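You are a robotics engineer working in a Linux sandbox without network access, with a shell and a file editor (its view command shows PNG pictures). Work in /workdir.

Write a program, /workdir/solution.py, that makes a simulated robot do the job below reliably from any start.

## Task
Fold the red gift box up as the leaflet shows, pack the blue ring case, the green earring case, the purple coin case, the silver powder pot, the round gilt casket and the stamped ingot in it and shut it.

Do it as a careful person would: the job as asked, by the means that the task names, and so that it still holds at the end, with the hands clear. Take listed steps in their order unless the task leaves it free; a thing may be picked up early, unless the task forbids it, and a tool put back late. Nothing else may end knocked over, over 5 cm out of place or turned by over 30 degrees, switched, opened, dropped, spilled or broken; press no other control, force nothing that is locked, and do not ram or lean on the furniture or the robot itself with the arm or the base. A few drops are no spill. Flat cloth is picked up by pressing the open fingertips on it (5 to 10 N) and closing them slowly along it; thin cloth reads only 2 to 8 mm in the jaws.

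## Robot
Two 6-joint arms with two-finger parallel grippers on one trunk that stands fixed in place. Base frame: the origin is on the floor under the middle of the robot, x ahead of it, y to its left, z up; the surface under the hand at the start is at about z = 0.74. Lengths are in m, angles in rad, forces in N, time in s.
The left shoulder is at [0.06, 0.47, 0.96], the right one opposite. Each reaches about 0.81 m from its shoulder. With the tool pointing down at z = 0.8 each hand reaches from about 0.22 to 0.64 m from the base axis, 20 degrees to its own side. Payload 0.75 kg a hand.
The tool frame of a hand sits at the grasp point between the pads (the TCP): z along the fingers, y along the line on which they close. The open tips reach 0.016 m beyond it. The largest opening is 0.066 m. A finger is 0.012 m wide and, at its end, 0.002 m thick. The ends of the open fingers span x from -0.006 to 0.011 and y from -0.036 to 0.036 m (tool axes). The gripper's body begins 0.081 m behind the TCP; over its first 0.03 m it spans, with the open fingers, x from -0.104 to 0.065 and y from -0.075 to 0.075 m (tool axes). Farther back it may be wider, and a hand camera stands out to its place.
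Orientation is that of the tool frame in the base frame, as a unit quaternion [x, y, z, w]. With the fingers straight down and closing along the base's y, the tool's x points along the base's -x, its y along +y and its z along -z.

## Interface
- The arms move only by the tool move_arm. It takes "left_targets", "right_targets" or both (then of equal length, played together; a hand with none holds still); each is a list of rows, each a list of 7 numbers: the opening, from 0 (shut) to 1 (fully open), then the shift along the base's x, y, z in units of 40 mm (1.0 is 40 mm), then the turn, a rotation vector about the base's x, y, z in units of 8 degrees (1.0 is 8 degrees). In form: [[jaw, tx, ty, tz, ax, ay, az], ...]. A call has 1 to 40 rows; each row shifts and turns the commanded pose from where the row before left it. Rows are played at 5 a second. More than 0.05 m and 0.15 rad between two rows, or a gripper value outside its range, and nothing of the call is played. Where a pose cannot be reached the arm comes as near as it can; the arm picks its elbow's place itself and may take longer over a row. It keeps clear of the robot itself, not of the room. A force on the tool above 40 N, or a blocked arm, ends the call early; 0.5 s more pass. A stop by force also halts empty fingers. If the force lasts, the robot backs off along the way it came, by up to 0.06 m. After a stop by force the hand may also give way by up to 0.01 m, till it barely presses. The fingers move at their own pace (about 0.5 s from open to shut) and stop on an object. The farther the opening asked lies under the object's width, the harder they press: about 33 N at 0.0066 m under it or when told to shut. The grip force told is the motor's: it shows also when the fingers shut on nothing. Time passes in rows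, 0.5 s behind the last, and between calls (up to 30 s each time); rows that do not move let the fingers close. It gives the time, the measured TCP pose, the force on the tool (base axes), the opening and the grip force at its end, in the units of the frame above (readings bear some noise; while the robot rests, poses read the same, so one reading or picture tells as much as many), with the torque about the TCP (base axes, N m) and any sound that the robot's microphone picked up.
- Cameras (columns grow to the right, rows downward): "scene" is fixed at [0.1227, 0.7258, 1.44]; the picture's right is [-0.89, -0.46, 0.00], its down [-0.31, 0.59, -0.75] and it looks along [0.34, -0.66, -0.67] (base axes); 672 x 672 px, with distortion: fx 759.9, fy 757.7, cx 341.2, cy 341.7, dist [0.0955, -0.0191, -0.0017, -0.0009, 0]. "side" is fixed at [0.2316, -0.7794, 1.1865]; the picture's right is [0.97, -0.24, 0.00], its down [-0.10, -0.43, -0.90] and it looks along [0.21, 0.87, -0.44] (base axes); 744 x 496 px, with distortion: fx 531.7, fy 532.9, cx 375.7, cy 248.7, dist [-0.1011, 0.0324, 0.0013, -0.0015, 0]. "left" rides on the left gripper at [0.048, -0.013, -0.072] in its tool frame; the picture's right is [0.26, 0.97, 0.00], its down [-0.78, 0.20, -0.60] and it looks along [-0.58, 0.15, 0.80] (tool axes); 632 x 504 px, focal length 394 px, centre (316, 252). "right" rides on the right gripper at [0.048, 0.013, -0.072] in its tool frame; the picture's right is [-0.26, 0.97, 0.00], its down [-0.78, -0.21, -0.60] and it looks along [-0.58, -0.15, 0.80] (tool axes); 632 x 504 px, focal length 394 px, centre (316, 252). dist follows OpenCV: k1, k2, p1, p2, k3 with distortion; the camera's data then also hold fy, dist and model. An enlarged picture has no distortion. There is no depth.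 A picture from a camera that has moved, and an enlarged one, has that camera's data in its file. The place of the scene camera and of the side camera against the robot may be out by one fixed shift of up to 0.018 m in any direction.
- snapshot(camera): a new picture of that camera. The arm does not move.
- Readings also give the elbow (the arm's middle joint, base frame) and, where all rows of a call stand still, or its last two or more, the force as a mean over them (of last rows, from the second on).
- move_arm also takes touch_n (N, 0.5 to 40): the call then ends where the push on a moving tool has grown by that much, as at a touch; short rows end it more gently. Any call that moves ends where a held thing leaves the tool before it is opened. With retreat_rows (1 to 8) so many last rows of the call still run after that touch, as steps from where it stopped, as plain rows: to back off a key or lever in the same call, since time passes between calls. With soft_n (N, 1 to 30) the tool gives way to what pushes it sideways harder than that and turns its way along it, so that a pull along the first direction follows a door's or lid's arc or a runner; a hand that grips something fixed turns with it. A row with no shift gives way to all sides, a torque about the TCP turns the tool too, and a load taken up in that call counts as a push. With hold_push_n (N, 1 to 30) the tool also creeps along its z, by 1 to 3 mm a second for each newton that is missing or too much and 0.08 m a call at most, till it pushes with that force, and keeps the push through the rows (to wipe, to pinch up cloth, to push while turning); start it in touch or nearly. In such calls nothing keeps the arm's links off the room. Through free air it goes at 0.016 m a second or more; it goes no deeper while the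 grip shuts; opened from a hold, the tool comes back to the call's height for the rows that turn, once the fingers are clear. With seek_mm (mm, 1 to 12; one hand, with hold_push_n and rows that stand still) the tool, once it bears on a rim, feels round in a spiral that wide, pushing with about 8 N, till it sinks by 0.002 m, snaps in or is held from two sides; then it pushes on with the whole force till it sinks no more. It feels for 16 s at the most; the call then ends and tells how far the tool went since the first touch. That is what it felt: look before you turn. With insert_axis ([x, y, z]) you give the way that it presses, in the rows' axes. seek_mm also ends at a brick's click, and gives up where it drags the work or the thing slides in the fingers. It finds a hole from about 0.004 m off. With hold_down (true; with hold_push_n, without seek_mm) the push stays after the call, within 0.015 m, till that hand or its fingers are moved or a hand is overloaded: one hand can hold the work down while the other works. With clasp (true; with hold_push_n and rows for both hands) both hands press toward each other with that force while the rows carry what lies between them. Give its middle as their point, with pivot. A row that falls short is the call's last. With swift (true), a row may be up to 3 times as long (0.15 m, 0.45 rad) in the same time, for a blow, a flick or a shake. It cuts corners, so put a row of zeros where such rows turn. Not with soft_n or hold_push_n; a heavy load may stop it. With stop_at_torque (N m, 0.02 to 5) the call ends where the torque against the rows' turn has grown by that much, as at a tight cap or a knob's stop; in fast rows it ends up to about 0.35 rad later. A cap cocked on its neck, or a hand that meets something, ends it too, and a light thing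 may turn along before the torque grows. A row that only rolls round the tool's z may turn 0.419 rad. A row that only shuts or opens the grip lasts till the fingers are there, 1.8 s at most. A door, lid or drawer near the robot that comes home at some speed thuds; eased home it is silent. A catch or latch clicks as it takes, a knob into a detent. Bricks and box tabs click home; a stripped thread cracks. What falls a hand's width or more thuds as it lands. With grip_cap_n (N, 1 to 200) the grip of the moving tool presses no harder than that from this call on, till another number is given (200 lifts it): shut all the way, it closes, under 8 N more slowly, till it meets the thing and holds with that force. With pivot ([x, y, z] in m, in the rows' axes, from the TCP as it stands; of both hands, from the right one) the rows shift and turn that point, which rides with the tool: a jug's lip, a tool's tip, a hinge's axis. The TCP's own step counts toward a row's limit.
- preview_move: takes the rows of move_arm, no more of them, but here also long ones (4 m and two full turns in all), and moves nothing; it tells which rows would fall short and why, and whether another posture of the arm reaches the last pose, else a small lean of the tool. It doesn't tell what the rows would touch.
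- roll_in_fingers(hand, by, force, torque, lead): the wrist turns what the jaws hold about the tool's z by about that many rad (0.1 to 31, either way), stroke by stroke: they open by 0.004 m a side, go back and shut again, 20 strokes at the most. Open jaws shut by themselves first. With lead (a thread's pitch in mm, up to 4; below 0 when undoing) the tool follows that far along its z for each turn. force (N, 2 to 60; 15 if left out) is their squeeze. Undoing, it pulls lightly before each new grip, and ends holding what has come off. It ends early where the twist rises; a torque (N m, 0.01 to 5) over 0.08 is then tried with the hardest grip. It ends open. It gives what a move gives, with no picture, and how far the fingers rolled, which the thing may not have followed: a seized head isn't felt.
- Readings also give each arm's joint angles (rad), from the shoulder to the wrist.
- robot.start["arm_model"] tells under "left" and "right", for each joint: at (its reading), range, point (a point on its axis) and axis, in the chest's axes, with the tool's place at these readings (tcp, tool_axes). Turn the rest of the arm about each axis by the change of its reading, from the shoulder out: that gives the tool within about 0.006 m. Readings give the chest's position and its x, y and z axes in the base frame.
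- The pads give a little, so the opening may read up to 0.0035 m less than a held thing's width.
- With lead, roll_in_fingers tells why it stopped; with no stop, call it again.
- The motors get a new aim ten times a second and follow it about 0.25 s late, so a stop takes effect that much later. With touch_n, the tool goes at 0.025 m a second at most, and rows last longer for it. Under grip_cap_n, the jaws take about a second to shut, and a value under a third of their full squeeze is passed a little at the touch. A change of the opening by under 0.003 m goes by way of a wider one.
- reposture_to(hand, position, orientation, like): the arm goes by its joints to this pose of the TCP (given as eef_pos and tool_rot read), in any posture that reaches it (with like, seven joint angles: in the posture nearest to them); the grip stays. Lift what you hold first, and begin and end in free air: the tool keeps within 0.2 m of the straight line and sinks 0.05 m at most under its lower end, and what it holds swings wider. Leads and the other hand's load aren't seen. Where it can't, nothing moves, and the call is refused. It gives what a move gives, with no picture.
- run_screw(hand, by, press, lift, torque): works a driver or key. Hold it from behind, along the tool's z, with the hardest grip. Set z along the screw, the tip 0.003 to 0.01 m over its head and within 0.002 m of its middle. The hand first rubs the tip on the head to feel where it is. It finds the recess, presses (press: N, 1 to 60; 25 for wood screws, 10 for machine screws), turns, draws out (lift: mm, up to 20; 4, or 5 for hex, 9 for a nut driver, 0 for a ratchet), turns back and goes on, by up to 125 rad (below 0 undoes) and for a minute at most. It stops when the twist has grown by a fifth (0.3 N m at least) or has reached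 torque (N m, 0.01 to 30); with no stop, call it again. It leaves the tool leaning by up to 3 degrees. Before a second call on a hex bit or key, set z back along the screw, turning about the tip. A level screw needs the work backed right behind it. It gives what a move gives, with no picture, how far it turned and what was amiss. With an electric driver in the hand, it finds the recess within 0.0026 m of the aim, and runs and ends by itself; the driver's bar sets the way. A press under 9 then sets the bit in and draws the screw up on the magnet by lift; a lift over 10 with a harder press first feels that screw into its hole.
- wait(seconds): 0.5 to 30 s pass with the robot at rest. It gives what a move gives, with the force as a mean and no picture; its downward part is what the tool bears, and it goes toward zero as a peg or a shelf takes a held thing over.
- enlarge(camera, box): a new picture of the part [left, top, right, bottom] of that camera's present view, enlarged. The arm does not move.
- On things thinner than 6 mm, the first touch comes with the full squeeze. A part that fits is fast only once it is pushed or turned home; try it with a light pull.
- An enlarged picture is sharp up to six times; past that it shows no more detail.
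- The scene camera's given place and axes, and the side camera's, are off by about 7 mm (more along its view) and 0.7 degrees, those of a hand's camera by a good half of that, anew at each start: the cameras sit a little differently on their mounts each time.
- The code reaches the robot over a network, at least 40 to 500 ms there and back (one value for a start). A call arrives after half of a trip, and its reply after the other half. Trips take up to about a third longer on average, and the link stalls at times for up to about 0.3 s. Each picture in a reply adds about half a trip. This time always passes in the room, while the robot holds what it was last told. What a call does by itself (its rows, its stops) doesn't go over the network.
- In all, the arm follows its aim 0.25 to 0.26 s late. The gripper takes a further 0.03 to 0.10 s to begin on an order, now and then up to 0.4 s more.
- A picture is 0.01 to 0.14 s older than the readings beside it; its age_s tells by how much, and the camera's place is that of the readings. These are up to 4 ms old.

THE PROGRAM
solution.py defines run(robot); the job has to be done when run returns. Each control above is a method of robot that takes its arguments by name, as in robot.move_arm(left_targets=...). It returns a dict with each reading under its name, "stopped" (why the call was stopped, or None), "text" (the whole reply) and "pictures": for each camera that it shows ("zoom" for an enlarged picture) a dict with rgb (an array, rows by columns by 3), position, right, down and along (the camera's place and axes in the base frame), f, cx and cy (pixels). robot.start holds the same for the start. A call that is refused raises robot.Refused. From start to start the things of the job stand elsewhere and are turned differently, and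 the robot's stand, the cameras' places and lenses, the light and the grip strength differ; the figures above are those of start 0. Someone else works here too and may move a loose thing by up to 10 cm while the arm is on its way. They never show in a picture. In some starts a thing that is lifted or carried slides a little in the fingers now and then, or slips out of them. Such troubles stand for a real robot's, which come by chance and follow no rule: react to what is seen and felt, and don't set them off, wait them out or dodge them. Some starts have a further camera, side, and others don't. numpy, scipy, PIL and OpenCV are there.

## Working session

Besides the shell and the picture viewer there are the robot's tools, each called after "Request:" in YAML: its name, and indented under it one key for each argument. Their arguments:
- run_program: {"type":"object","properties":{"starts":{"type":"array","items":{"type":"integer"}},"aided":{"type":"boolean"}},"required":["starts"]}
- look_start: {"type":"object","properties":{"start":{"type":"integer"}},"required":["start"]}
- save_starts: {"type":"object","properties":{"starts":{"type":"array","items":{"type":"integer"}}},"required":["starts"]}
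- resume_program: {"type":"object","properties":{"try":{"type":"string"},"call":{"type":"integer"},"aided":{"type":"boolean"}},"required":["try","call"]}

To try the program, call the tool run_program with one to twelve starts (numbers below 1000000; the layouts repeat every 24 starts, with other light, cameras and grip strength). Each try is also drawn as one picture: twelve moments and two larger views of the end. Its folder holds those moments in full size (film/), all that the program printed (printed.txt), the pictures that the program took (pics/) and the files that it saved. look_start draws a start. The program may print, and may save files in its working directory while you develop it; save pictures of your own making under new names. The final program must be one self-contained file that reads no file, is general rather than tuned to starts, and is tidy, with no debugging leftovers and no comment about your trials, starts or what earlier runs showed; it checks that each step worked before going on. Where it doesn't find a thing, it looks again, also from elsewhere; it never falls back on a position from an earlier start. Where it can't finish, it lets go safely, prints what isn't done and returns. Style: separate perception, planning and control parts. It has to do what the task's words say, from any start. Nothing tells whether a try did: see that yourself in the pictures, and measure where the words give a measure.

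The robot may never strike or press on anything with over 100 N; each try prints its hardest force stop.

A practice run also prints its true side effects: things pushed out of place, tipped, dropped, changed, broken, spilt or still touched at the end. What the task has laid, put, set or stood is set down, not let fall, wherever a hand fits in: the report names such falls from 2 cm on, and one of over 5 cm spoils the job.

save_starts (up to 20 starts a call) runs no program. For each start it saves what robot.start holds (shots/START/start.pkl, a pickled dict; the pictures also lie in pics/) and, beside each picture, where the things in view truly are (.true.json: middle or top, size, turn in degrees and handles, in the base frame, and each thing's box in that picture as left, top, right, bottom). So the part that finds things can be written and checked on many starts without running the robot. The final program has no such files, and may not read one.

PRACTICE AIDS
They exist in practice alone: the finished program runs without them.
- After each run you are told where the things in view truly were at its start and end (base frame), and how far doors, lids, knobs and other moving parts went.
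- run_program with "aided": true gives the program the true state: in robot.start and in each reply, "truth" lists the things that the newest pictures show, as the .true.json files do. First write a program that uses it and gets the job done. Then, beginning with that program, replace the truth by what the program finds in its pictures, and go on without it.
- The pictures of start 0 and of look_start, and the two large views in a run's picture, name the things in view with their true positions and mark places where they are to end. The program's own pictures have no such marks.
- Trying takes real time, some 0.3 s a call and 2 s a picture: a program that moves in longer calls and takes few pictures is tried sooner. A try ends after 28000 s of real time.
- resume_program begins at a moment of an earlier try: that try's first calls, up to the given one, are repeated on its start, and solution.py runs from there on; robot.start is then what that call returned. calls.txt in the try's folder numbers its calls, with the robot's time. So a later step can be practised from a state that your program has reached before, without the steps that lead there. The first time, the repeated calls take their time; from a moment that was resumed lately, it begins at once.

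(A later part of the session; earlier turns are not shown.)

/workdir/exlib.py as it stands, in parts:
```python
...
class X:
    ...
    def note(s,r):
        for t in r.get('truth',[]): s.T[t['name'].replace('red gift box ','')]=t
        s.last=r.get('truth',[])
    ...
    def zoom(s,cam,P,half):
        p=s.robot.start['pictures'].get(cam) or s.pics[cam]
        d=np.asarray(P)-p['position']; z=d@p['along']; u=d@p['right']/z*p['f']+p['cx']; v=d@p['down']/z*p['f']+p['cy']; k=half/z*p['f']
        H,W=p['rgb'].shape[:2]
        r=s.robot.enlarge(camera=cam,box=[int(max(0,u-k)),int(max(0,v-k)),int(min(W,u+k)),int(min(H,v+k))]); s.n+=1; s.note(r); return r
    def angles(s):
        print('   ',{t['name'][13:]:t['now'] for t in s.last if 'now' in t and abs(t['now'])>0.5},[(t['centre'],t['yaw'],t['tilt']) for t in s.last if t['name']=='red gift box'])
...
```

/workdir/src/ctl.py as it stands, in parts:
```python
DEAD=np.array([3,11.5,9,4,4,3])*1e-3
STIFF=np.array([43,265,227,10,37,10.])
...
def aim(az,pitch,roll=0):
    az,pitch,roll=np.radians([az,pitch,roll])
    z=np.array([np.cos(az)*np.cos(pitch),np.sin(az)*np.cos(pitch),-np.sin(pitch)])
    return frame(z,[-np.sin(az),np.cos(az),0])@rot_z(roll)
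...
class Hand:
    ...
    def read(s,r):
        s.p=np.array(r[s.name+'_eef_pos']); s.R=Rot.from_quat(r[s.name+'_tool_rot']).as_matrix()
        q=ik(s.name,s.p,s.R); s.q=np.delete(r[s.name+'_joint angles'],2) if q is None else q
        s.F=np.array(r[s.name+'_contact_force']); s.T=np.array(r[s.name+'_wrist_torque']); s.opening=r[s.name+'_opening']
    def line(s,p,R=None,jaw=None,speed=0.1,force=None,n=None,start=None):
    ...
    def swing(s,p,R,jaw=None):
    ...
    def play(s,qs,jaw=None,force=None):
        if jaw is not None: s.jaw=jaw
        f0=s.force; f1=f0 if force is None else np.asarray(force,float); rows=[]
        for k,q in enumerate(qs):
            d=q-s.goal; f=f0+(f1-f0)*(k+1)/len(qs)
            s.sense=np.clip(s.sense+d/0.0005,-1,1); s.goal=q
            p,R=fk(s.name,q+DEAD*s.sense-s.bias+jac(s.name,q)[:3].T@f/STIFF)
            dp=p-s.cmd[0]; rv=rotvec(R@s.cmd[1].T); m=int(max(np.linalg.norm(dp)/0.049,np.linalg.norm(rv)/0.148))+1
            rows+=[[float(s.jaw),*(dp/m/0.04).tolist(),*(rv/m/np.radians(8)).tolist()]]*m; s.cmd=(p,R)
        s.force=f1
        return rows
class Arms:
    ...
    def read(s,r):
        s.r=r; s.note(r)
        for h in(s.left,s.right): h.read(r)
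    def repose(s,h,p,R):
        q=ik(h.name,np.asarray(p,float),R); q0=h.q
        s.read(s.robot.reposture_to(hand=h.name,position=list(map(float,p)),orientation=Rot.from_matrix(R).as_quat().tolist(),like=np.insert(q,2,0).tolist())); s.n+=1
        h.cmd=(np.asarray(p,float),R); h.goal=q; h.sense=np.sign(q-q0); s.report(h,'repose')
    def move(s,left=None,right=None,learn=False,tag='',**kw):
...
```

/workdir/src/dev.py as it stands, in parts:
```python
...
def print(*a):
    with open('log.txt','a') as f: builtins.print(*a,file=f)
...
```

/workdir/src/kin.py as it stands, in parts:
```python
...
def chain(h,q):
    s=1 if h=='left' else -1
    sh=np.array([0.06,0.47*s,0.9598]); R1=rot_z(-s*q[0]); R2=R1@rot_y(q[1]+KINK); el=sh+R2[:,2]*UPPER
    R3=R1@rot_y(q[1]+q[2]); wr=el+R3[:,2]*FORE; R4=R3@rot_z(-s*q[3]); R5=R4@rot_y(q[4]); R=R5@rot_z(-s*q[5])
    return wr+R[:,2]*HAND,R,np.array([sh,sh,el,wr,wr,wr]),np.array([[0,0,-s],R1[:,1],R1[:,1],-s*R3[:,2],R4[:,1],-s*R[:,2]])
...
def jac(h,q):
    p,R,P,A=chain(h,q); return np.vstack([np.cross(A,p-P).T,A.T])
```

Request:
run_program:
  starts: [1,6]

```text
start 1: the program ran to its end; ended at 76 s after 44 calls; force stops 0; side effects: none; picture: runs/008_start1/film.png
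truly, at the start (base frame, m): red gift box middle [0.475, 0.004, 0.741], turned -6.0 degrees; blue ring case middle [0.583, 0.388, 0.75], turned -68.0 degrees; red gift box inside top [0.475, 0.006, 0.743], turned -6.0 degrees; green earring case middle [0.32, 0.223, 0.749], turned 86.0 degrees; purple coin case middle [0.568, -0.333, 0.748], turned 163.0 degrees; silver powder pot middle [0.431, 0.338, 0.75], turned -172.0 degrees; round gilt casket middle [0.379, -0.24, 0.75], turned 47.0 degrees; stamped ingot middle [0.368, -0.331, 0.748], turned 59.0 degrees; red gift box inner wall middle [0.46, -0.141, 0.741], turned to -0.0 degrees (shut 90.0, open 0.0); red gift box left front ear middle [0.346, -0.078, 0.741], turned to -0.0 degrees (shut 90.0, open 0.0); red gift box wall top middle [0.463, -0.115, 0.741], turned to -0.0 degrees (shut 90.0, open 0.0); red gift box front wall middle [0.465, -0.088, 0.741], turned to -0.0 degrees (shut 90.0, open 0.0); red gift box left back ear middle [0.365, 0.108, 0.741], turned to 0.0 degrees (shut 90.0, open 0.0); red gift box left lid wing middle [0.384, 0.197, 0.741], turned to 0.0 degrees (shut 90.0, open 0.0); red gift box left side middle [0.355, 0.016, 0.741], turned to 0.0 degrees (shut 90.0, open 0.0); red gift box back wall middle [0.484, 0.097, 0.741], turned to -0.0 degrees (shut 90.0, open 0.0)
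truly, at the end (base frame, m): red gift box middle [0.475, 0.004, 0.741], turned -6.0 degrees; blue ring case middle [0.583, 0.388, 0.75], turned -68.0 degrees; red gift box inside top [0.475, 0.006, 0.743], turned -6.0 degrees; green earring case middle [0.32, 0.223, 0.749], turned 86.0 degrees; purple coin case middle [0.568, -0.333, 0.748], turned 163.0 degrees; silver powder pot middle [0.431, 0.338, 0.75], turned -172.0 degrees; round gilt casket middle [0.379, -0.24, 0.75], turned 47.0 degrees; stamped ingot middle [0.368, -0.331, 0.748], turned 59.0 degrees; red gift box left lid wing middle [0.384, 0.197, 0.741], turned to 0.0 degrees (shut 90.0, open 0.0); red gift box lid middle [0.493, 0.184, 0.741], turned to -0.0 degrees (shut 90.0, open 0.0); red gift box left back ear middle [0.365, 0.108, 0.741], turned to 0.0 degrees (shut 90.0, open 0.0); red gift box back wall middle [0.484, 0.097, 0.741], turned to -0.0 degrees (shut 90.0, open 0.0); red gift box lid flap middle [0.501, 0.266, 0.741], turned to 0.0 degrees (shut 90.0, open 0.0); red gift box left side middle [0.355, 0.016, 0.741], turned to 0.0 degrees (shut 90.0, open 0.0); red gift box right lid wing middle [0.602, 0.175, 0.741], turned to 0.0 degrees (shut 90.0, open 0.0); red gift box right back ear middle [0.603, 0.084, 0.741], turned to 0.0 degrees (shut 90.0, open 0.0)
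truly, parts that move: red gift box inner wall turns from 90 (shut) to 0 (open) degrees: -0 at the start, -0 to -0 on the way, -0 at the end; red gift box left front ear turns from 90 (shut) to 0 (open) degrees: -0 at the start, -0 to -0 on the way, -0 at the end; red gift box wall top turns from 90 (shut) to 0 (open) degrees: -0 at the start, -0 to -0 on the way, -0 at the end; red gift box front wall turns from 90 (shut) to 0 (open) degrees: -0 at the start, -0 to -0 on the way, -0 at the end; red gift box left back ear turns from 90 (shut) to 0 (open) degrees: 0 at the start, 0 to 0 on the way, 0 at the end; red gift box left lid wing turns from 90 (shut) to 0 (open) degrees: 0 at the start, 0 to 0 on the way, 0 at the end; red gift box left side turns from 90 (shut) to 0 (open) degrees: 0 at the start, 0 to 0 on the way, 0 at the end; red gift box back wall turns from 90 (shut) to 0 (open) degrees: -0 at the start, -0 to -0 on the way, -0 at the end

start 6: the program ran to its end; ended at 78 s after 44 calls; force stops 0; side effects: none; picture: runs/008_start6/film.png
truly, at the start (base frame, m): red gift box middle [0.455, -0.005, 0.741], turned 2.0 degrees; blue ring case middle [0.34, 0.334, 0.75], turned -166.0 degrees; red gift box inside top [0.455, -0.003, 0.743], turned 2.0 degrees; green earring case middle [0.563, 0.363, 0.749], turned -60.0 degrees; purple coin case middle [0.408, -0.257, 0.748], turned 154.0 degrees; silver powder pot middle [0.446, 0.339, 0.75], turned -56.0 degrees; round gilt casket middle [0.56, -0.212, 0.75], turned -21.0 degrees; stamped ingot middle [0.506, -0.301, 0.748], turned 147.0 degrees; red gift box lid flap middle [0.444, 0.258, 0.741], turned to 0.0 degrees (shut 90.0, open 0.0); red gift box left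 front ear middle [0.339, -0.104, 0.741], turned to -0.0 degrees (shut 90.0, open 0.0); red gift box lid middle [0.447, 0.175, 0.741], turned to -0.0 degrees (shut 90.0, open 0.0); red gift box left side middle [0.335, -0.01, 0.741], turned to 0.0 degrees (shut 90.0, open 0.0); red gift box left lid wing middle [0.338, 0.174, 0.741], turned to 0.0 degrees (shut 90.0, open 0.0); red gift box wall top middle [0.46, -0.124, 0.741], turned to -0.0 degrees (shut 90.0, open 0.0); red gift box front wall middle [0.458, -0.098, 0.741], turned to -0.0 degrees (shut 90.0, open 0.0); red gift box inner wall middle [0.461, -0.151, 0.741], turned to -0.0 degrees (shut 90.0, open 0.0)
truly, at the end (base frame, m): red gift box middle [0.455, -0.005, 0.741], turned 2.0 degrees; blue ring case middle [0.34, 0.334, 0.75], turned -166.0 degrees; red gift box inside top [0.455, -0.003, 0.743], turned 2.0 degrees; green earring case middle [0.563, 0.363, 0.749], turned -60.0 degrees; purple coin case middle [0.408, -0.257, 0.748], turned 154.0 degrees; silver powder pot middle [0.446, 0.339, 0.75], turned -56.0 degrees; round gilt casket middle [0.56, -0.212, 0.75], turned -21.0 degrees; stamped ingot middle [0.506, -0.301, 0.748], turned 147.0 degrees; red gift box inner wall middle [0.461, -0.151, 0.741], turned to -0.0 degrees (shut 90.0, open 0.0); red gift box wall top middle [0.46, -0.124, 0.741], turned to -0.0 degrees (shut 90.0, open 0.0); red gift box front wall middle [0.458, -0.098, 0.741], turned to -0.0 degrees (shut 90.0, open 0.0); red gift box lid flap middle [0.444, 0.258, 0.741], turned to 0.0 degrees (shut 90.0, open 0.0); red gift box left front ear middle [0.339, -0.104, 0.741], turned to -0.0 degrees (shut 90.0, open 0.0); red gift box right front ear middle [0.578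, -0.095, 0.741], turned to -0.0 degrees (shut 90.0, open 0.0); red gift box lid middle [0.447, 0.175, 0.741], turned to -0.0 degrees (shut 90.0, open 0.0); red gift box left side middle [0.335, -0.01, 0.741], turned to 0.0 degrees (shut 90.0, open 0.0)
truly, parts that move: red gift box lid flap turns from 90 (shut) to 0 (open) degrees: 0 at the start, 0 to 0 on the way, 0 at the end; red gift box left front ear turns from 90 (shut) to 0 (open) degrees: -0 at the start, -0 to -0 on the way, -0 at the end; red gift box lid turns from 90 (shut) to 0 (open) degrees: -0 at the start, -0 to -0 on the way, -0 at the end; red gift box left side turns from 90 (shut) to 0 (open) degrees: 0 at the start, 0 to 0 on the way, 0 at the end; red gift box left lid wing turns from 90 (shut) to 0 (open) degrees: 0 at the start, 0 to 0 on the way, 0 at the end; red gift box wall top turns from 90 (shut) to 0 (open) degrees: -0 at the start, -0 to -0 on the way, -0 at the end; red gift box front wall turns from 90 (shut) to 0 (open) degrees: -0 at the start, -0 to -0 on the way, -0 at the end; red gift box inner wall turns from 90 (shut) to 0 (open) degrees: -0 at the start, -0 to -0 on the way, -0 at the end
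```

```bash
cd /workdir; cat runs/008*/log.txt | head -20; cat > fitfr.py <<'E'
import json,glob,sys
from kin import *
np.set_printoptions(precision=1,suppress=True,linewidth=200)
M=[1.3,0.55,0.35,0.1,0.75]
def grav(h,q):
    p,R,P,A=chain(h,q)
    pts=[(P[1]+P[2])/2,(P[2]+P[3])/2,P[3]+R[:,2]*0.09]
    G=np.zeros((6,3))
    for j in range(6):
        for b,first in enumerate((1,2,5)):
            if j<=first: G[j,b]=-np.cross(A[j],pts[b]-P[j])[2]*9.81
    return G@[0.8,0.75,0.75]
for f in glob.glob(sys.argv[1]+'*/data.jsonl'):
  for h in('left','right'):
    D=[d for d in map(json.loads,open(f)) if d['h']==h and d['tag']=='free']
    Q=np.array([d['q'] for d in D]);C=np.array([d['qc'] for d in D]);S=np.array([d['sense'] for d in D]); V=np.diff(Q,axis=0,prepend=Q[:1])
    G=np.array([grav(h,q) for q in Q]); E=(Q-C)*1e3
    T=np.array([jac(h,q).T@np.r_[d['F'],d['T']] for q,d in zip(Q,D)])
    print(f,h)
    for j in range(6):
        m=abs(V[:,j])>0.008
        A=np.c_[S[:,j],np.ones(len(Q)),G[:,j]][m] ; A=A if j in(1,2,3,4) else A[:,:2]; c=np.linalg.lstsq(A,E[m,j],rcond=None)[0]
        A2=np.c_[E[:,j]/1e3,np.ones(len(Q)),G[:,j]]; k=np.linalg.lstsq(A2,T[:,j],rcond=None)[0]
        print(' j',j,'delta,bias,g',c,'res',round(np.std(A@c-E[m,j]),1),'meanE',round(E[:,j].mean(),1),'G',G[:,j].mean().round(1),'k',k,'res',round(np.std(A2@k-T[:,j]),2))
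E
python3 fitfr.py runs/008
```

```text
#1 repose l e [-1.2 -1.  -8.8] [0.8 1.2 0.3] F [ 8.1 -6.6  0.8] o 0.0659
#2 repose r e [-1.5  0.8 -8.8] [-0.9  1.6 -0.1] F [8.  5.2 0.3] o 0.0661
#1 repose l e [-0.3  0.7 -9.2] [0.7 1.4 0.6] F [ 9.7 -5.4  0.9] o 0.0661
#2 repose r e [-0.6  0.4 -8.2] [-0.8  1.5 -0.4] F [8.6 5.1 0.3] o 0.0659
runs/008_start6/data.jsonl left
 j 0 delta,bias,g [-2.5  0.4] res 2.2 meanE 0.5 G 0.0 k [35.4 -0.1  0. ] res 0.48
 j 1 delta,bias,g [-12.3  -0.2   2.7] res 3.1 meanE 14.6 G 5.5 k [30.5 -0.1  0. ] res 0.81
 j 2 delta,bias,g [-8.3  1.4  2.7] res 3.7 meanE 9.4 G 2.8 k [259.6  -1.7  -0.3] res 1.09
 j 3 delta,bias,g [-4.6 -1.  -3.1] res 5.5 meanE -0.5 G -0.1 k [-1.6 -0.   0. ] res 0.21
 j 4 delta,bias,g [-4.4 -1.8 10.2] res 4.0 meanE -0.8 G 0.1 k [-78.2  -0.5   2.7] res 1.45
 j 5 delta,bias,g [-4.   0.6] res 6.1 meanE 0.1 G -0.0 k [-4.  0. -0.] res 0.05
runs/008_start6/data.jsonl right
 j 0 delta,bias,g [-1.8  0.4] res 2.0 meanE 0.2 G 0.0 k [35.1 -0.1  0. ] res 0.37
 j 1 delta,bias,g [-12.4   1.9   2.5] res 3.2 meanE 16.5 G 5.3 k [43.9 -1.1  0.2] res 0.95
 j 2 delta,bias,g [-8.5  8.3 -0.5] res 4.4 meanE 5.8 G 2.8 k [235.3  -2.    0.1] res 1.13
 j 3 delta,bias,g [-4.1 -1.7  1. ] res 4.5 meanE -1.6 G -0.1 k [-6.   0.1  0.4] res 0.17
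 j 4 delta,bias,g [-3.6 -0.4 10.8] res 4.5 meanE 0.2 G 0.1 k [-114.    -0.3    0.2] res 1.22
 j 5 delta,bias,g [-3.3  0.8] res 5.3 meanE 0.7 G 0.0 k [-4.4  0.  -0. ] res 0.07
runs/008_start1/data.jsonl left
 j 0 delta,bias,g [-3.4 -0.7] res 2.1 meanE -1.0 G 0.0 k [27.5  0.1  0. ] res 0.32
 j 1 delta,bias,g [-12.2   0.9   2.4] res 2.6 meanE 11.8 G 5.3 k [37.6 -0.9  0.2] res 0.99
 j 2 delta,bias,g [-8.4 -7.9  5.2] res 2.5 meanE 7.4 G 2.8 k [291.6   5.7  -2.6] res 0.96
 j 3 delta,bias,g [-3.5  3.8 48.2] res 4.3 meanE 1.3 G -0.0 k [ 1.1 -0.   0.6] res 0.15
 j 4 delta,bias,g [-2.8  2.4 -1.2] res 3.3 meanE 2.4 G 0.1 k [-104.5    0.6   -1.4] res 1.45
 j 5 delta,bias,g [-4.1 -2.7] res 6.3 meanE -2.6 G -0.0 k [-5. -0. -0.] res 0.06
runs/008_start1/data.jsonl right
 j 0 delta,bias,g [-2.7  0. ] res 2.1 meanE -0.4 G 0.0 k [55.3 -0.2  0. ] res 0.45
 j 1 delta,bias,g [-12.   -1.7   3.1] res 2.0 meanE 16.6 G 5.1 k [80.5 -1.   0.1] res 0.8
 j 2 delta,bias,g [-7.2  2.7  1. ] res 2.8 meanE 5.4 G 2.8 k [237.8  -0.6  -0.2] res 0.81
 j 3 delta,bias,g [-3.7 -1.4 18.2] res 5.9 meanE -3.8 G -0.1 k [-1.6 -0.1 -0.4] res 0.19
 j 4 delta,bias,g [-4.4  0.5 25.8] res 3.4 meanE 1.3 G 0.1 k [-54.6  -0.2   2.1] res 1.0
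 j 5 delta,bias,g [-5.4  2.3] res 6.4 meanE 2.1 G 0.0 k [-3.  0.  0.] res 0.05
```

```bash
cd /workdir
python3 - <<'E'
s=open('src/ctl.py').read()
s=s.replace("DEAD=np.array([3,11.5,9,4,4,3])*1e-3","""DEAD=np.array([2.5,11.7,8,3.5,3.5,3.5])*1e-3
def sag(name,q):
    p,R,P,A=chain(name,q); pts=[(P[1]+P[2])/2,(P[2]+P[3])/2,P[3]+R[:,2]*0.09]; G=np.zeros(6)
    for pt,last,m in zip(pts,(1,2,5),(0.8,0.75,0.75)): G[:last+1]-=np.cross(A,pt-P)[:last+1,2]*9.81*m
    return G*[0,0.0027,0.0026,0.02,0.012,0]""")
s=s.replace("q+DEAD*s.sense-s.bias+","q+DEAD*s.sense-sag(s.name,q)-s.bias+")
open('src/ctl.py','w').write(s)
E
cat > e5.py <<'E'
def run(robot):
    A=Arms(robot); L,Rr=A.left,A.right
    A.repose(L,[0.38,0.28,0.97],aim(-30,80)); A.repose(Rr,[0.38,-0.28,0.97],aim(30,80))
    B,RB,yaw=A.box(); V={475:1,479:2,485:3,473:4}[round(A.T['red gift box']['centre'][0]*1000)]; print('V',V)
    A.zoom('scene',B(-120,-90,0),0.05)
    RL=aim(-55,65); oL=np.array([0,0,0.016])
    A.note(robot.start)
    if V==1: RR=aim(yaw+90,45,-90); jaw=1
    if V==2: RR=aim(yaw+90,80,-90); jaw=1
    if V==3: RR=aim(yaw+90,70,0); jaw=0
    if V==4: RR=aim(yaw+90,65,-90); jaw=1
    oR=np.array([0.002,jaw*0.035*(1 if RR[2,1]<0 else -1),0.016])
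    def tip(): return np.round(RB.T@(Rr.p+Rr.R@oR-B(0,0,0))*1000,1)
    A.move(left=L.swing(B(-115,50,60)-RL@oL,RL,0),right=Rr.swing(B(-115,-145,70)-RR@oR,RR,jaw))
    A.move(left=L.line(B(-115,50,20)-RL@oL,speed=0.05),right=Rr.line(B(-115,-145,18)-RR@oR,speed=0.05),learn=True)
    A.move(left=L.line(B(-115,50,-3)-RL@oL,speed=0.025)+L.line(None,force=[0,0,-12],n=3),right=Rr.line(B(-115,-145,-6)-RR@oR,speed=0.02))
    z0=tip()[2]; print(tip()); A.zoom('scene',B(-120,-90,0),0.05); A.angles()
    def mv(Y,z,sp=0.015,f=None):
        A.move(right=Rr.line(B(-115,Y,z0+z)-RR@oR,speed=sp,force=None if f is None else RB[:,1]*f)); print('  ',Y,z,tip()); A.angles()
    mv(-143,0)
    mv(-133,0); mv(-124,0); mv(-120,0,f=3); A.zoom('scene',B(-120,-90,0),0.05)
    for Y,z in((-119,3),(-118,6),(-117,10),(-114,16),(-108,24)): mv(Y,z,0.02)
    A.zoom('scene',B(-120,-90,0),0.05)
    mv(-95,35,f=1); mv(-130,35,0.05,f=0); mv(-130,15,0.05); mv(-90,20,0.05);mv(-66,30,0.05);A.zoom('scene',B(-120,-90,0),0.05); mv(-125,30,0.05)
E
cat src/kin.py src/ctl.py src/dev.py e5.py > solution.py
```

```text
(no output)
```

Request:
run_program:
  starts: [1,11,22,12]
  aided: true

```text
start 1: the program ran to its end; ended at 34 s after 25 calls; force stops 1, the hardest at 50 N; side effects: gift box left side is still touched; picture: runs/009_start1/film.png
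truly, at the start (base frame, m): red gift box middle [0.475, 0.004, 0.741], turned -6.0 degrees; blue ring case middle [0.583, 0.388, 0.75], turned -68.0 degrees; red gift box inside top [0.475, 0.006, 0.743], turned -6.0 degrees; green earring case middle [0.32, 0.223, 0.749], turned 86.0 degrees; purple coin case middle [0.568, -0.333, 0.748], turned 163.0 degrees; silver powder pot middle [0.431, 0.338, 0.75], turned -172.0 degrees; round gilt casket middle [0.379, -0.24, 0.75], turned 47.0 degrees; stamped ingot middle [0.368, -0.331, 0.748], turned 59.0 degrees; red gift box inner wall middle [0.46, -0.141, 0.741], turned to -0.0 degrees (shut 90.0, open 0.0); red gift box left front ear middle [0.346, -0.078, 0.741], turned to -0.0 degrees (shut 90.0, open 0.0); red gift box wall top middle [0.463, -0.115, 0.741], turned to -0.0 degrees (shut 90.0, open 0.0); red gift box front wall middle [0.465, -0.088, 0.741], turned to -0.0 degrees (shut 90.0, open 0.0); red gift box left back ear middle [0.365, 0.108, 0.741], turned to 0.0 degrees (shut 90.0, open 0.0); red gift box left lid wing middle [0.384, 0.197, 0.741], turned to 0.0 degrees (shut 90.0, open 0.0); red gift box left side middle [0.355, 0.016, 0.741], turned to 0.0 degrees (shut 90.0, open 0.0); red gift box back wall middle [0.484, 0.097, 0.741], turned to -0.0 degrees (shut 90.0, open 0.0)
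truly, at the end (base frame, m): red gift box middle [0.479, 0.0, 0.741], turned -5.0 degrees; blue ring case middle [0.583, 0.388, 0.75], turned -68.0 degrees; red gift box inside top [0.479, 0.001, 0.743], turned -5.0 degrees; green earring case middle [0.32, 0.223, 0.749], turned 86.0 degrees; purple coin case middle [0.568, -0.333, 0.748], turned 163.0 degrees; silver powder pot middle [0.431, 0.338, 0.75], turned -172.0 degrees; round gilt casket middle [0.379, -0.24, 0.75], turned 47.0 degrees; stamped ingot middle [0.368, -0.331, 0.748], turned 59.0 degrees; red gift box left back ear middle [0.368, 0.102, 0.742], turned to 0.3 degrees (shut 90.0, open 0.0); red gift box left side middle [0.36, 0.011, 0.741], turned to -0.0 degrees (shut 90.0, open 0.0); red gift box left front ear middle [0.351, -0.084, 0.742], turned to 0.0 degrees (shut 90.0, open 0.0); red gift box back wall middle [0.488, 0.092, 0.742], turned to 0.0 degrees (shut 90.0, open 0.0); red gift box left lid wing middle [0.387, 0.192, 0.742], turned to 0.0 degrees (shut 90.0, open 0.0); red gift box wall top middle [0.468, -0.12, 0.742], turned to -0.0 degrees (shut 90.0, open 0.0); red gift box front wall middle [0.471, -0.093, 0.742], turned to 0.1 degrees (shut 90.0, open 0.0); red gift box inner wall middle [0.466, -0.146, 0.742], turned to -0.0 degrees (shut 90.0, open 0.0)
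truly, parts that move: red gift box inner wall turns from 90 (shut) to 0 (open) degrees: -0 at the start, -0 to -0 on the way, -0 at the end; red gift box left front ear turns from 90 (shut) to 0 (open) degrees: -0 at the start, -0 to -0 on the way, 0 at the end; red gift box wall top turns from 90 (shut) to 0 (open) degrees: -0 at the start, -0 to -0 on the way, -0 at the end; red gift box front wall turns from 90 (shut) to 0 (open) degrees: -0 at the start, -0 to 0.1 on the way, 0.1 at the end; red gift box left back ear turns from 90 (shut) to 0 (open) degrees: 0 at the start, 0 to 0.3 on the way, 0.3 at the end; red gift box left lid wing turns from 90 (shut) to 0 (open) degrees: 0 at the start, 0 to 0 on the way, 0 at the end; red gift box left side turns from 90 (shut) to 0 (open) degrees: 0 at the start, 0 to 0 on the way, -0 at the end; red gift box back wall turns from 90 (shut) to 0 (open) degrees: -0 at the start, -0 to -0 on the way, 0 at the end

start 11: the program ran to its end; ended at 32 s after 25 calls; force stops 0; side effects: gift box left side is still touched; picture: runs/009_start11/film.png
truly, at the start (base frame, m): red gift box middle [0.479, 0.035, 0.741], turned 2.0 degrees; blue ring case middle [0.543, 0.421, 0.75], turned 42.0 degrees; red gift box inside top [0.478, 0.037, 0.743], turned 2.0 degrees; green earring case middle [0.443, 0.375, 0.749], turned 57.0 degrees; purple coin case middle [0.382, -0.201, 0.748], turned -13.0 degrees; silver powder pot middle [0.368, 0.362, 0.75], turned 140.0 degrees; round gilt casket middle [0.684, -0.359, 0.75], turned 21.0 degrees; stamped ingot middle [0.461, -0.312, 0.748], turned 165.0 degrees; red gift box left lid wing middle [0.364, 0.215, 0.741], turned to 0.0 degrees (shut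 90.0, open 0.0); red gift box left back ear middle [0.356, 0.124, 0.741], turned to 0.0 degrees (shut 90.0, open 0.0); red gift box lid middle [0.474, 0.215, 0.741], turned to -0.0 degrees (shut 90.0, open 0.0); red gift box back wall middle [0.476, 0.128, 0.741], turned to -0.0 degrees (shut 90.0, open 0.0); red gift box left side middle [0.358, 0.032, 0.741], turned to 0.0 degrees (shut 90.0, open 0.0); red gift box lid flap middle [0.471, 0.298, 0.741], turned to 0.0 degrees (shut 90.0, open 0.0); red gift box left front ear middle [0.361, -0.063, 0.741], turned to -0.0 degrees (shut 90.0, open 0.0); red gift box right lid wing middle [0.583, 0.221, 0.741], turned to 0.0 degrees (shut 90.0, open 0.0)
truly, at the end (base frame, m): red gift box middle [0.487, 0.049, 0.741], turned 6.0 degrees; blue ring case middle [0.543, 0.421, 0.75], turned 42.0 degrees; red gift box inside top [0.487, 0.051, 0.743], turned 6.0 degrees; green earring case middle [0.443, 0.375, 0.749], turned 57.0 degrees; purple coin case middle [0.382, -0.201, 0.748], turned -13.0 degrees; silver powder pot middle [0.368, 0.362, 0.75], turned 140.0 degrees; round gilt casket middle [0.684, -0.359, 0.75], turned 21.0 degrees; stamped ingot middle [0.461, -0.312, 0.748], turned 165.0 degrees; red gift box left back ear middle [0.357, 0.127, 0.742], turned to 1.2 degrees (shut 90.0, open 0.0); red gift box left front ear middle [0.378, -0.058, 0.748], turned to 12.6 degrees (shut 90.0, open 0.0); red gift box left side middle [0.368, 0.035, 0.741], turned to -0.0 degrees (shut 90.0, open 0.0); red gift box back wall middle [0.477, 0.141, 0.742], turned to 0.1 degrees (shut 90.0, open 0.0); red gift box left lid wing middle [0.358, 0.219, 0.742], turned to 0.0 degrees (shut 90.0, open 0.0); red gift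 box front wall middle [0.497, -0.043, 0.742], turned to -0.0 degrees (shut 90.0, open 0.0); red gift box wall top middle [0.5, -0.07, 0.742], turned to -0.0 degrees (shut 90.0, open 0.0); red gift box inner wall middle [0.503, -0.096, 0.742], turned to -0.0 degrees (shut 90.0, open 0.0)
truly, parts that move: red gift box left lid wing turns from 90 (shut) to 0 (open) degrees: 0 at the start, 0 to 0 on the way, 0 at the end; red gift box left back ear turns from 90 (shut) to 0 (open) degrees: 0 at the start, 0 to 1.2 on the way, 1.2 at the end; red gift box lid turns from 90 (shut) to 0 (open) degrees: -0 at the start, -0.1 to -0 on the way, -0.1 at the end; red gift box back wall turns from 90 (shut) to 0 (open) degrees: -0 at the start, -0 to 0.1 on the way, 0.1 at the end; red gift box left side turns from 90 (shut) to 0 (open) degrees: 0 at the start, 0 to 0 on the way, -0 at the end; red gift box lid flap turns from 90 (shut) to 0 (open) degrees: 0 at the start, 0 to 0 on the way, 0 at the end; red gift box left front ear turns from 90 (shut) to 0 (open) degrees: -0 at the start, -0.1 to 27.6 on the way, 12.6 at the end; red gift box right lid wing turns from 90 (shut) to 0 (open) degrees: 0 at the start, 0 to 0 on the way, 0 at the end

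start 22: the program ran to its end; ended at 29 s after 25 calls; force stops 0; side effects: gift box left side is still touched; picture: runs/009_start22/film.png
truly, at the start (base frame, m): red gift box middle [0.485, 0.01, 0.741], turned -6.0 degrees; blue ring case middle [0.434, 0.335, 0.75], turned 71.0 degrees; red gift box inside top [0.485, 0.011, 0.743], turned -6.0 degrees; green earring case middle [0.543, 0.362, 0.749], turned 65.0 degrees; purple coin case middle [0.647, -0.347, 0.748], turned 69.0 degrees; silver powder pot middle [0.593, 0.436, 0.75], turned -65.0 degrees; round gilt casket middle [0.442, -0.201, 0.75], turned 111.0 degrees; stamped ingot middle [0.531, -0.297, 0.748], turned 152.0 degrees; red gift box left front ear middle [0.355, -0.072, 0.741], turned to -0.0 degrees (shut 90.0, open 0.0); red gift box left side middle [0.366, 0.023, 0.741], turned to 0.0 degrees (shut 90.0, open 0.0); red gift box wall top middle [0.472, -0.109, 0.741], turned to -0.0 degrees (shut 90.0, open 0.0); red gift box inner wall middle [0.469, -0.136, 0.741], turned to -0.0 degrees (shut 90.0, open 0.0); red gift box front wall middle [0.475, -0.083, 0.741], turned to -0.0 degrees (shut 90.0, open 0.0); red gift box left lid wing middle [0.396, 0.204, 0.741], turned to 0.0 degrees (shut 90.0, open 0.0); red gift box left back ear middle [0.376, 0.114, 0.741], turned to 0.0 degrees (shut 90.0, open 0.0); red gift box lid middle [0.505, 0.189, 0.741], turned to -0.0 degrees (shut 90.0, open 0.0)
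truly, at the end (base frame, m): red gift box middle [0.488, 0.006, 0.742], turned -6.0 degrees; blue ring case middle [0.434, 0.335, 0.75], turned 71.0 degrees; red gift box inside top [0.488, 0.008, 0.743], turned -6.0 degrees; green earring case middle [0.543, 0.362, 0.749], turned 65.0 degrees; purple coin case middle [0.647, -0.347, 0.748], turned 69.0 degrees; silver powder pot middle [0.593, 0.436, 0.75], turned -65.0 degrees; round gilt casket middle [0.442, -0.201, 0.75], turned 111.0 degrees; stamped ingot middle [0.531, -0.297, 0.748], turned 152.0 degrees; red gift box left side middle [0.369, 0.018, 0.741], turned to -0.1 degrees (shut 90.0, open 0.0); red gift box left back ear middle [0.378, 0.11, 0.742], turned to 1.3 degrees (shut 90.0, open 0.0); red gift box left front ear middle [0.359, -0.076, 0.742], turned to 0.1 degrees (shut 90.0, open 0.0); red gift box wall top middle [0.476, -0.113, 0.742], turned to -0.0 degrees (shut 90.0, open 0.0); red gift box inner wall middle [0.473, -0.139, 0.742], turned to -0.0 degrees (shut 90.0, open 0.0); red gift box front wall middle [0.479, -0.086, 0.742], turned to -0.0 degrees (shut 90.0, open 0.0); red gift box back wall middle [0.498, 0.099, 0.741], turned to 0.1 degrees (shut 90.0, open 0.0); red gift box left lid wing middle [0.398, 0.2, 0.742], turned to 0.0 degrees (shut 90.0, open 0.0)
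truly, parts that move: red gift box left front ear turns from 90 (shut) to 0 (open) degrees: -0 at the start, -0 to 0.1 on the way, 0.1 at the end; red gift box left side turns from 90 (shut) to 0 (open) degrees: 0 at the start, -0.1 to 0 on the way, -0.1 at the end; red gift box wall top turns from 90 (shut) to 0 (open) degrees: -0 at the start, -0 to -0 on the way, -0 at the end; red gift box inner wall turns from 90 (shut) to 0 (open) degrees: -0 at the start, -0 to -0 on the way, -0 at the end; red gift box front wall turns from 90 (shut) to 0 (open) degrees: -0 at the start, -0 to -0 on the way, -0 at the end; red gift box left lid wing turns from 90 (shut) to 0 (open) degrees: 0 at the start, 0 to 0 on the way, 0 at the end; red gift box left back ear turns from 90 (shut) to 0 (open) degrees: 0 at the start, 0 to 1.3 on the way, 1.3 at the end; red gift box lid turns from 90 (shut) to 0 (open) degrees: -0 at the start, -0 to -0 on the way, -0 at the end

start 12: the program ran to its end; ended at 34 s after 25 calls; force stops 0; side effects: gift box left side is still touched; picture: runs/009_start12/film.png
truly, at the start (base frame, m): red gift box middle [0.473, -0.032, 0.741], turned 22.0 degrees; blue ring case middle [0.464, 0.315, 0.75], turned 149.0 degrees; red gift box inside top [0.472, -0.03, 0.743], turned 22.0 degrees; green earring case middle [0.541, 0.275, 0.749], turned 126.0 degrees; purple coin case middle [0.419, -0.428, 0.748], turned 32.0 degrees; silver powder pot middle [0.645, 0.268, 0.75], turned -148.0 degrees; round gilt casket middle [0.344, -0.389, 0.75], turned 149.0 degrees; stamped ingot middle [0.548, -0.419, 0.748], turned 26.0 degrees; red gift box left lid wing middle [0.303, 0.097, 0.741], turned to 0.0 degrees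 (shut 90.0, open 0.0); red gift box lid middle [0.406, 0.135, 0.741], turned to -0.0 degrees (shut 90.0, open 0.0); red gift box left front ear middle [0.397, -0.165, 0.741], turned to -0.0 degrees (shut 90.0, open 0.0); red gift box lid flap middle [0.375, 0.212, 0.741], turned to 0.0 degrees (shut 90.0, open 0.0); red gift box left back ear middle [0.327, 0.009, 0.741], turned to 0.0 degrees (shut 90.0, open 0.0); red gift box left side middle [0.361, -0.077, 0.741], turned to 0.0 degrees (shut 90.0, open 0.0); red gift box back wall middle [0.438, 0.054, 0.741], turned to -0.0 degrees (shut 90.0, open 0.0); red gift box right lid wing middle [0.507, 0.179, 0.741], turned to 0.0 degrees (shut 90.0, open 0.0)
truly, at the end (base frame, m): red gift box middle [0.474, -0.033, 0.742], turned 22.0 degrees; blue ring case middle [0.464, 0.315, 0.75], turned 149.0 degrees; red gift box inside top [0.473, -0.031, 0.743], turned 22.0 degrees; green earring case middle [0.541, 0.275, 0.749], turned 126.0 degrees; purple coin case middle [0.419, -0.428, 0.748], turned 32.0 degrees; silver powder pot middle [0.645, 0.268, 0.75], turned -148.0 degrees; round gilt casket middle [0.344, -0.389, 0.75], turned 149.0 degrees; stamped ingot middle [0.548, -0.419, 0.748], turned 26.0 degrees; red gift box left back ear middle [0.328, 0.007, 0.742], turned to 0.9 degrees (shut 90.0, open 0.0); red gift box left side middle [0.363, -0.079, 0.741], turned to -0.1 degrees (shut 90.0, open 0.0); red gift box left front ear middle [0.399, -0.166, 0.742], turned to 0.3 degrees (shut 90.0, open 0.0); red gift box front wall middle [0.509, -0.119, 0.742], turned to -0.0 degrees (shut 90.0, open 0.0); red gift box wall top middle [0.519, -0.144, 0.742], turned to -0.0 degrees (shut 90.0, open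 0.0); red gift box back wall middle [0.439, 0.053, 0.741], turned to 0.1 degrees (shut 90.0, open 0.0); red gift box left lid wing middle [0.303, 0.095, 0.742], turned to 0.0 degrees (shut 90.0, open 0.0); red gift box inner wall middle [0.529, -0.168, 0.742], turned to -0.0 degrees (shut 90.0, open 0.0)
truly, parts that move: red gift box left lid wing turns from 90 (shut) to 0 (open) degrees: 0 at the start, 0 to 0 on the way, 0 at the end; red gift box lid turns from 90 (shut) to 0 (open) degrees: -0 at the start, -0 to -0 on the way, -0 at the end; red gift box left front ear turns from 90 (shut) to 0 (open) degrees: -0 at the start, -0 to 7.2 on the way, 0.3 at the end; red gift box lid flap turns from 90 (shut) to 0 (open) degrees: 0 at the start, 0 to 0 on the way, 0 at the end; red gift box left back ear turns from 90 (shut) to 0 (open) degrees: 0 at the start, 0 to 0.9 on the way, 0.9 at the end; red gift box left side turns from 90 (shut) to 0 (open) degrees: 0 at the start, -0.1 to 0 on the way, -0.1 at the end; red gift box back wall turns from 90 (shut) to 0 (open) degrees: -0 at the start, -0 to 0.1 on the way, 0.1 at the end; red gift box right lid wing turns from 90 (shut) to 0 (open) degrees: 0 at the start, 0 to 0 on the way, 0 at the end
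```

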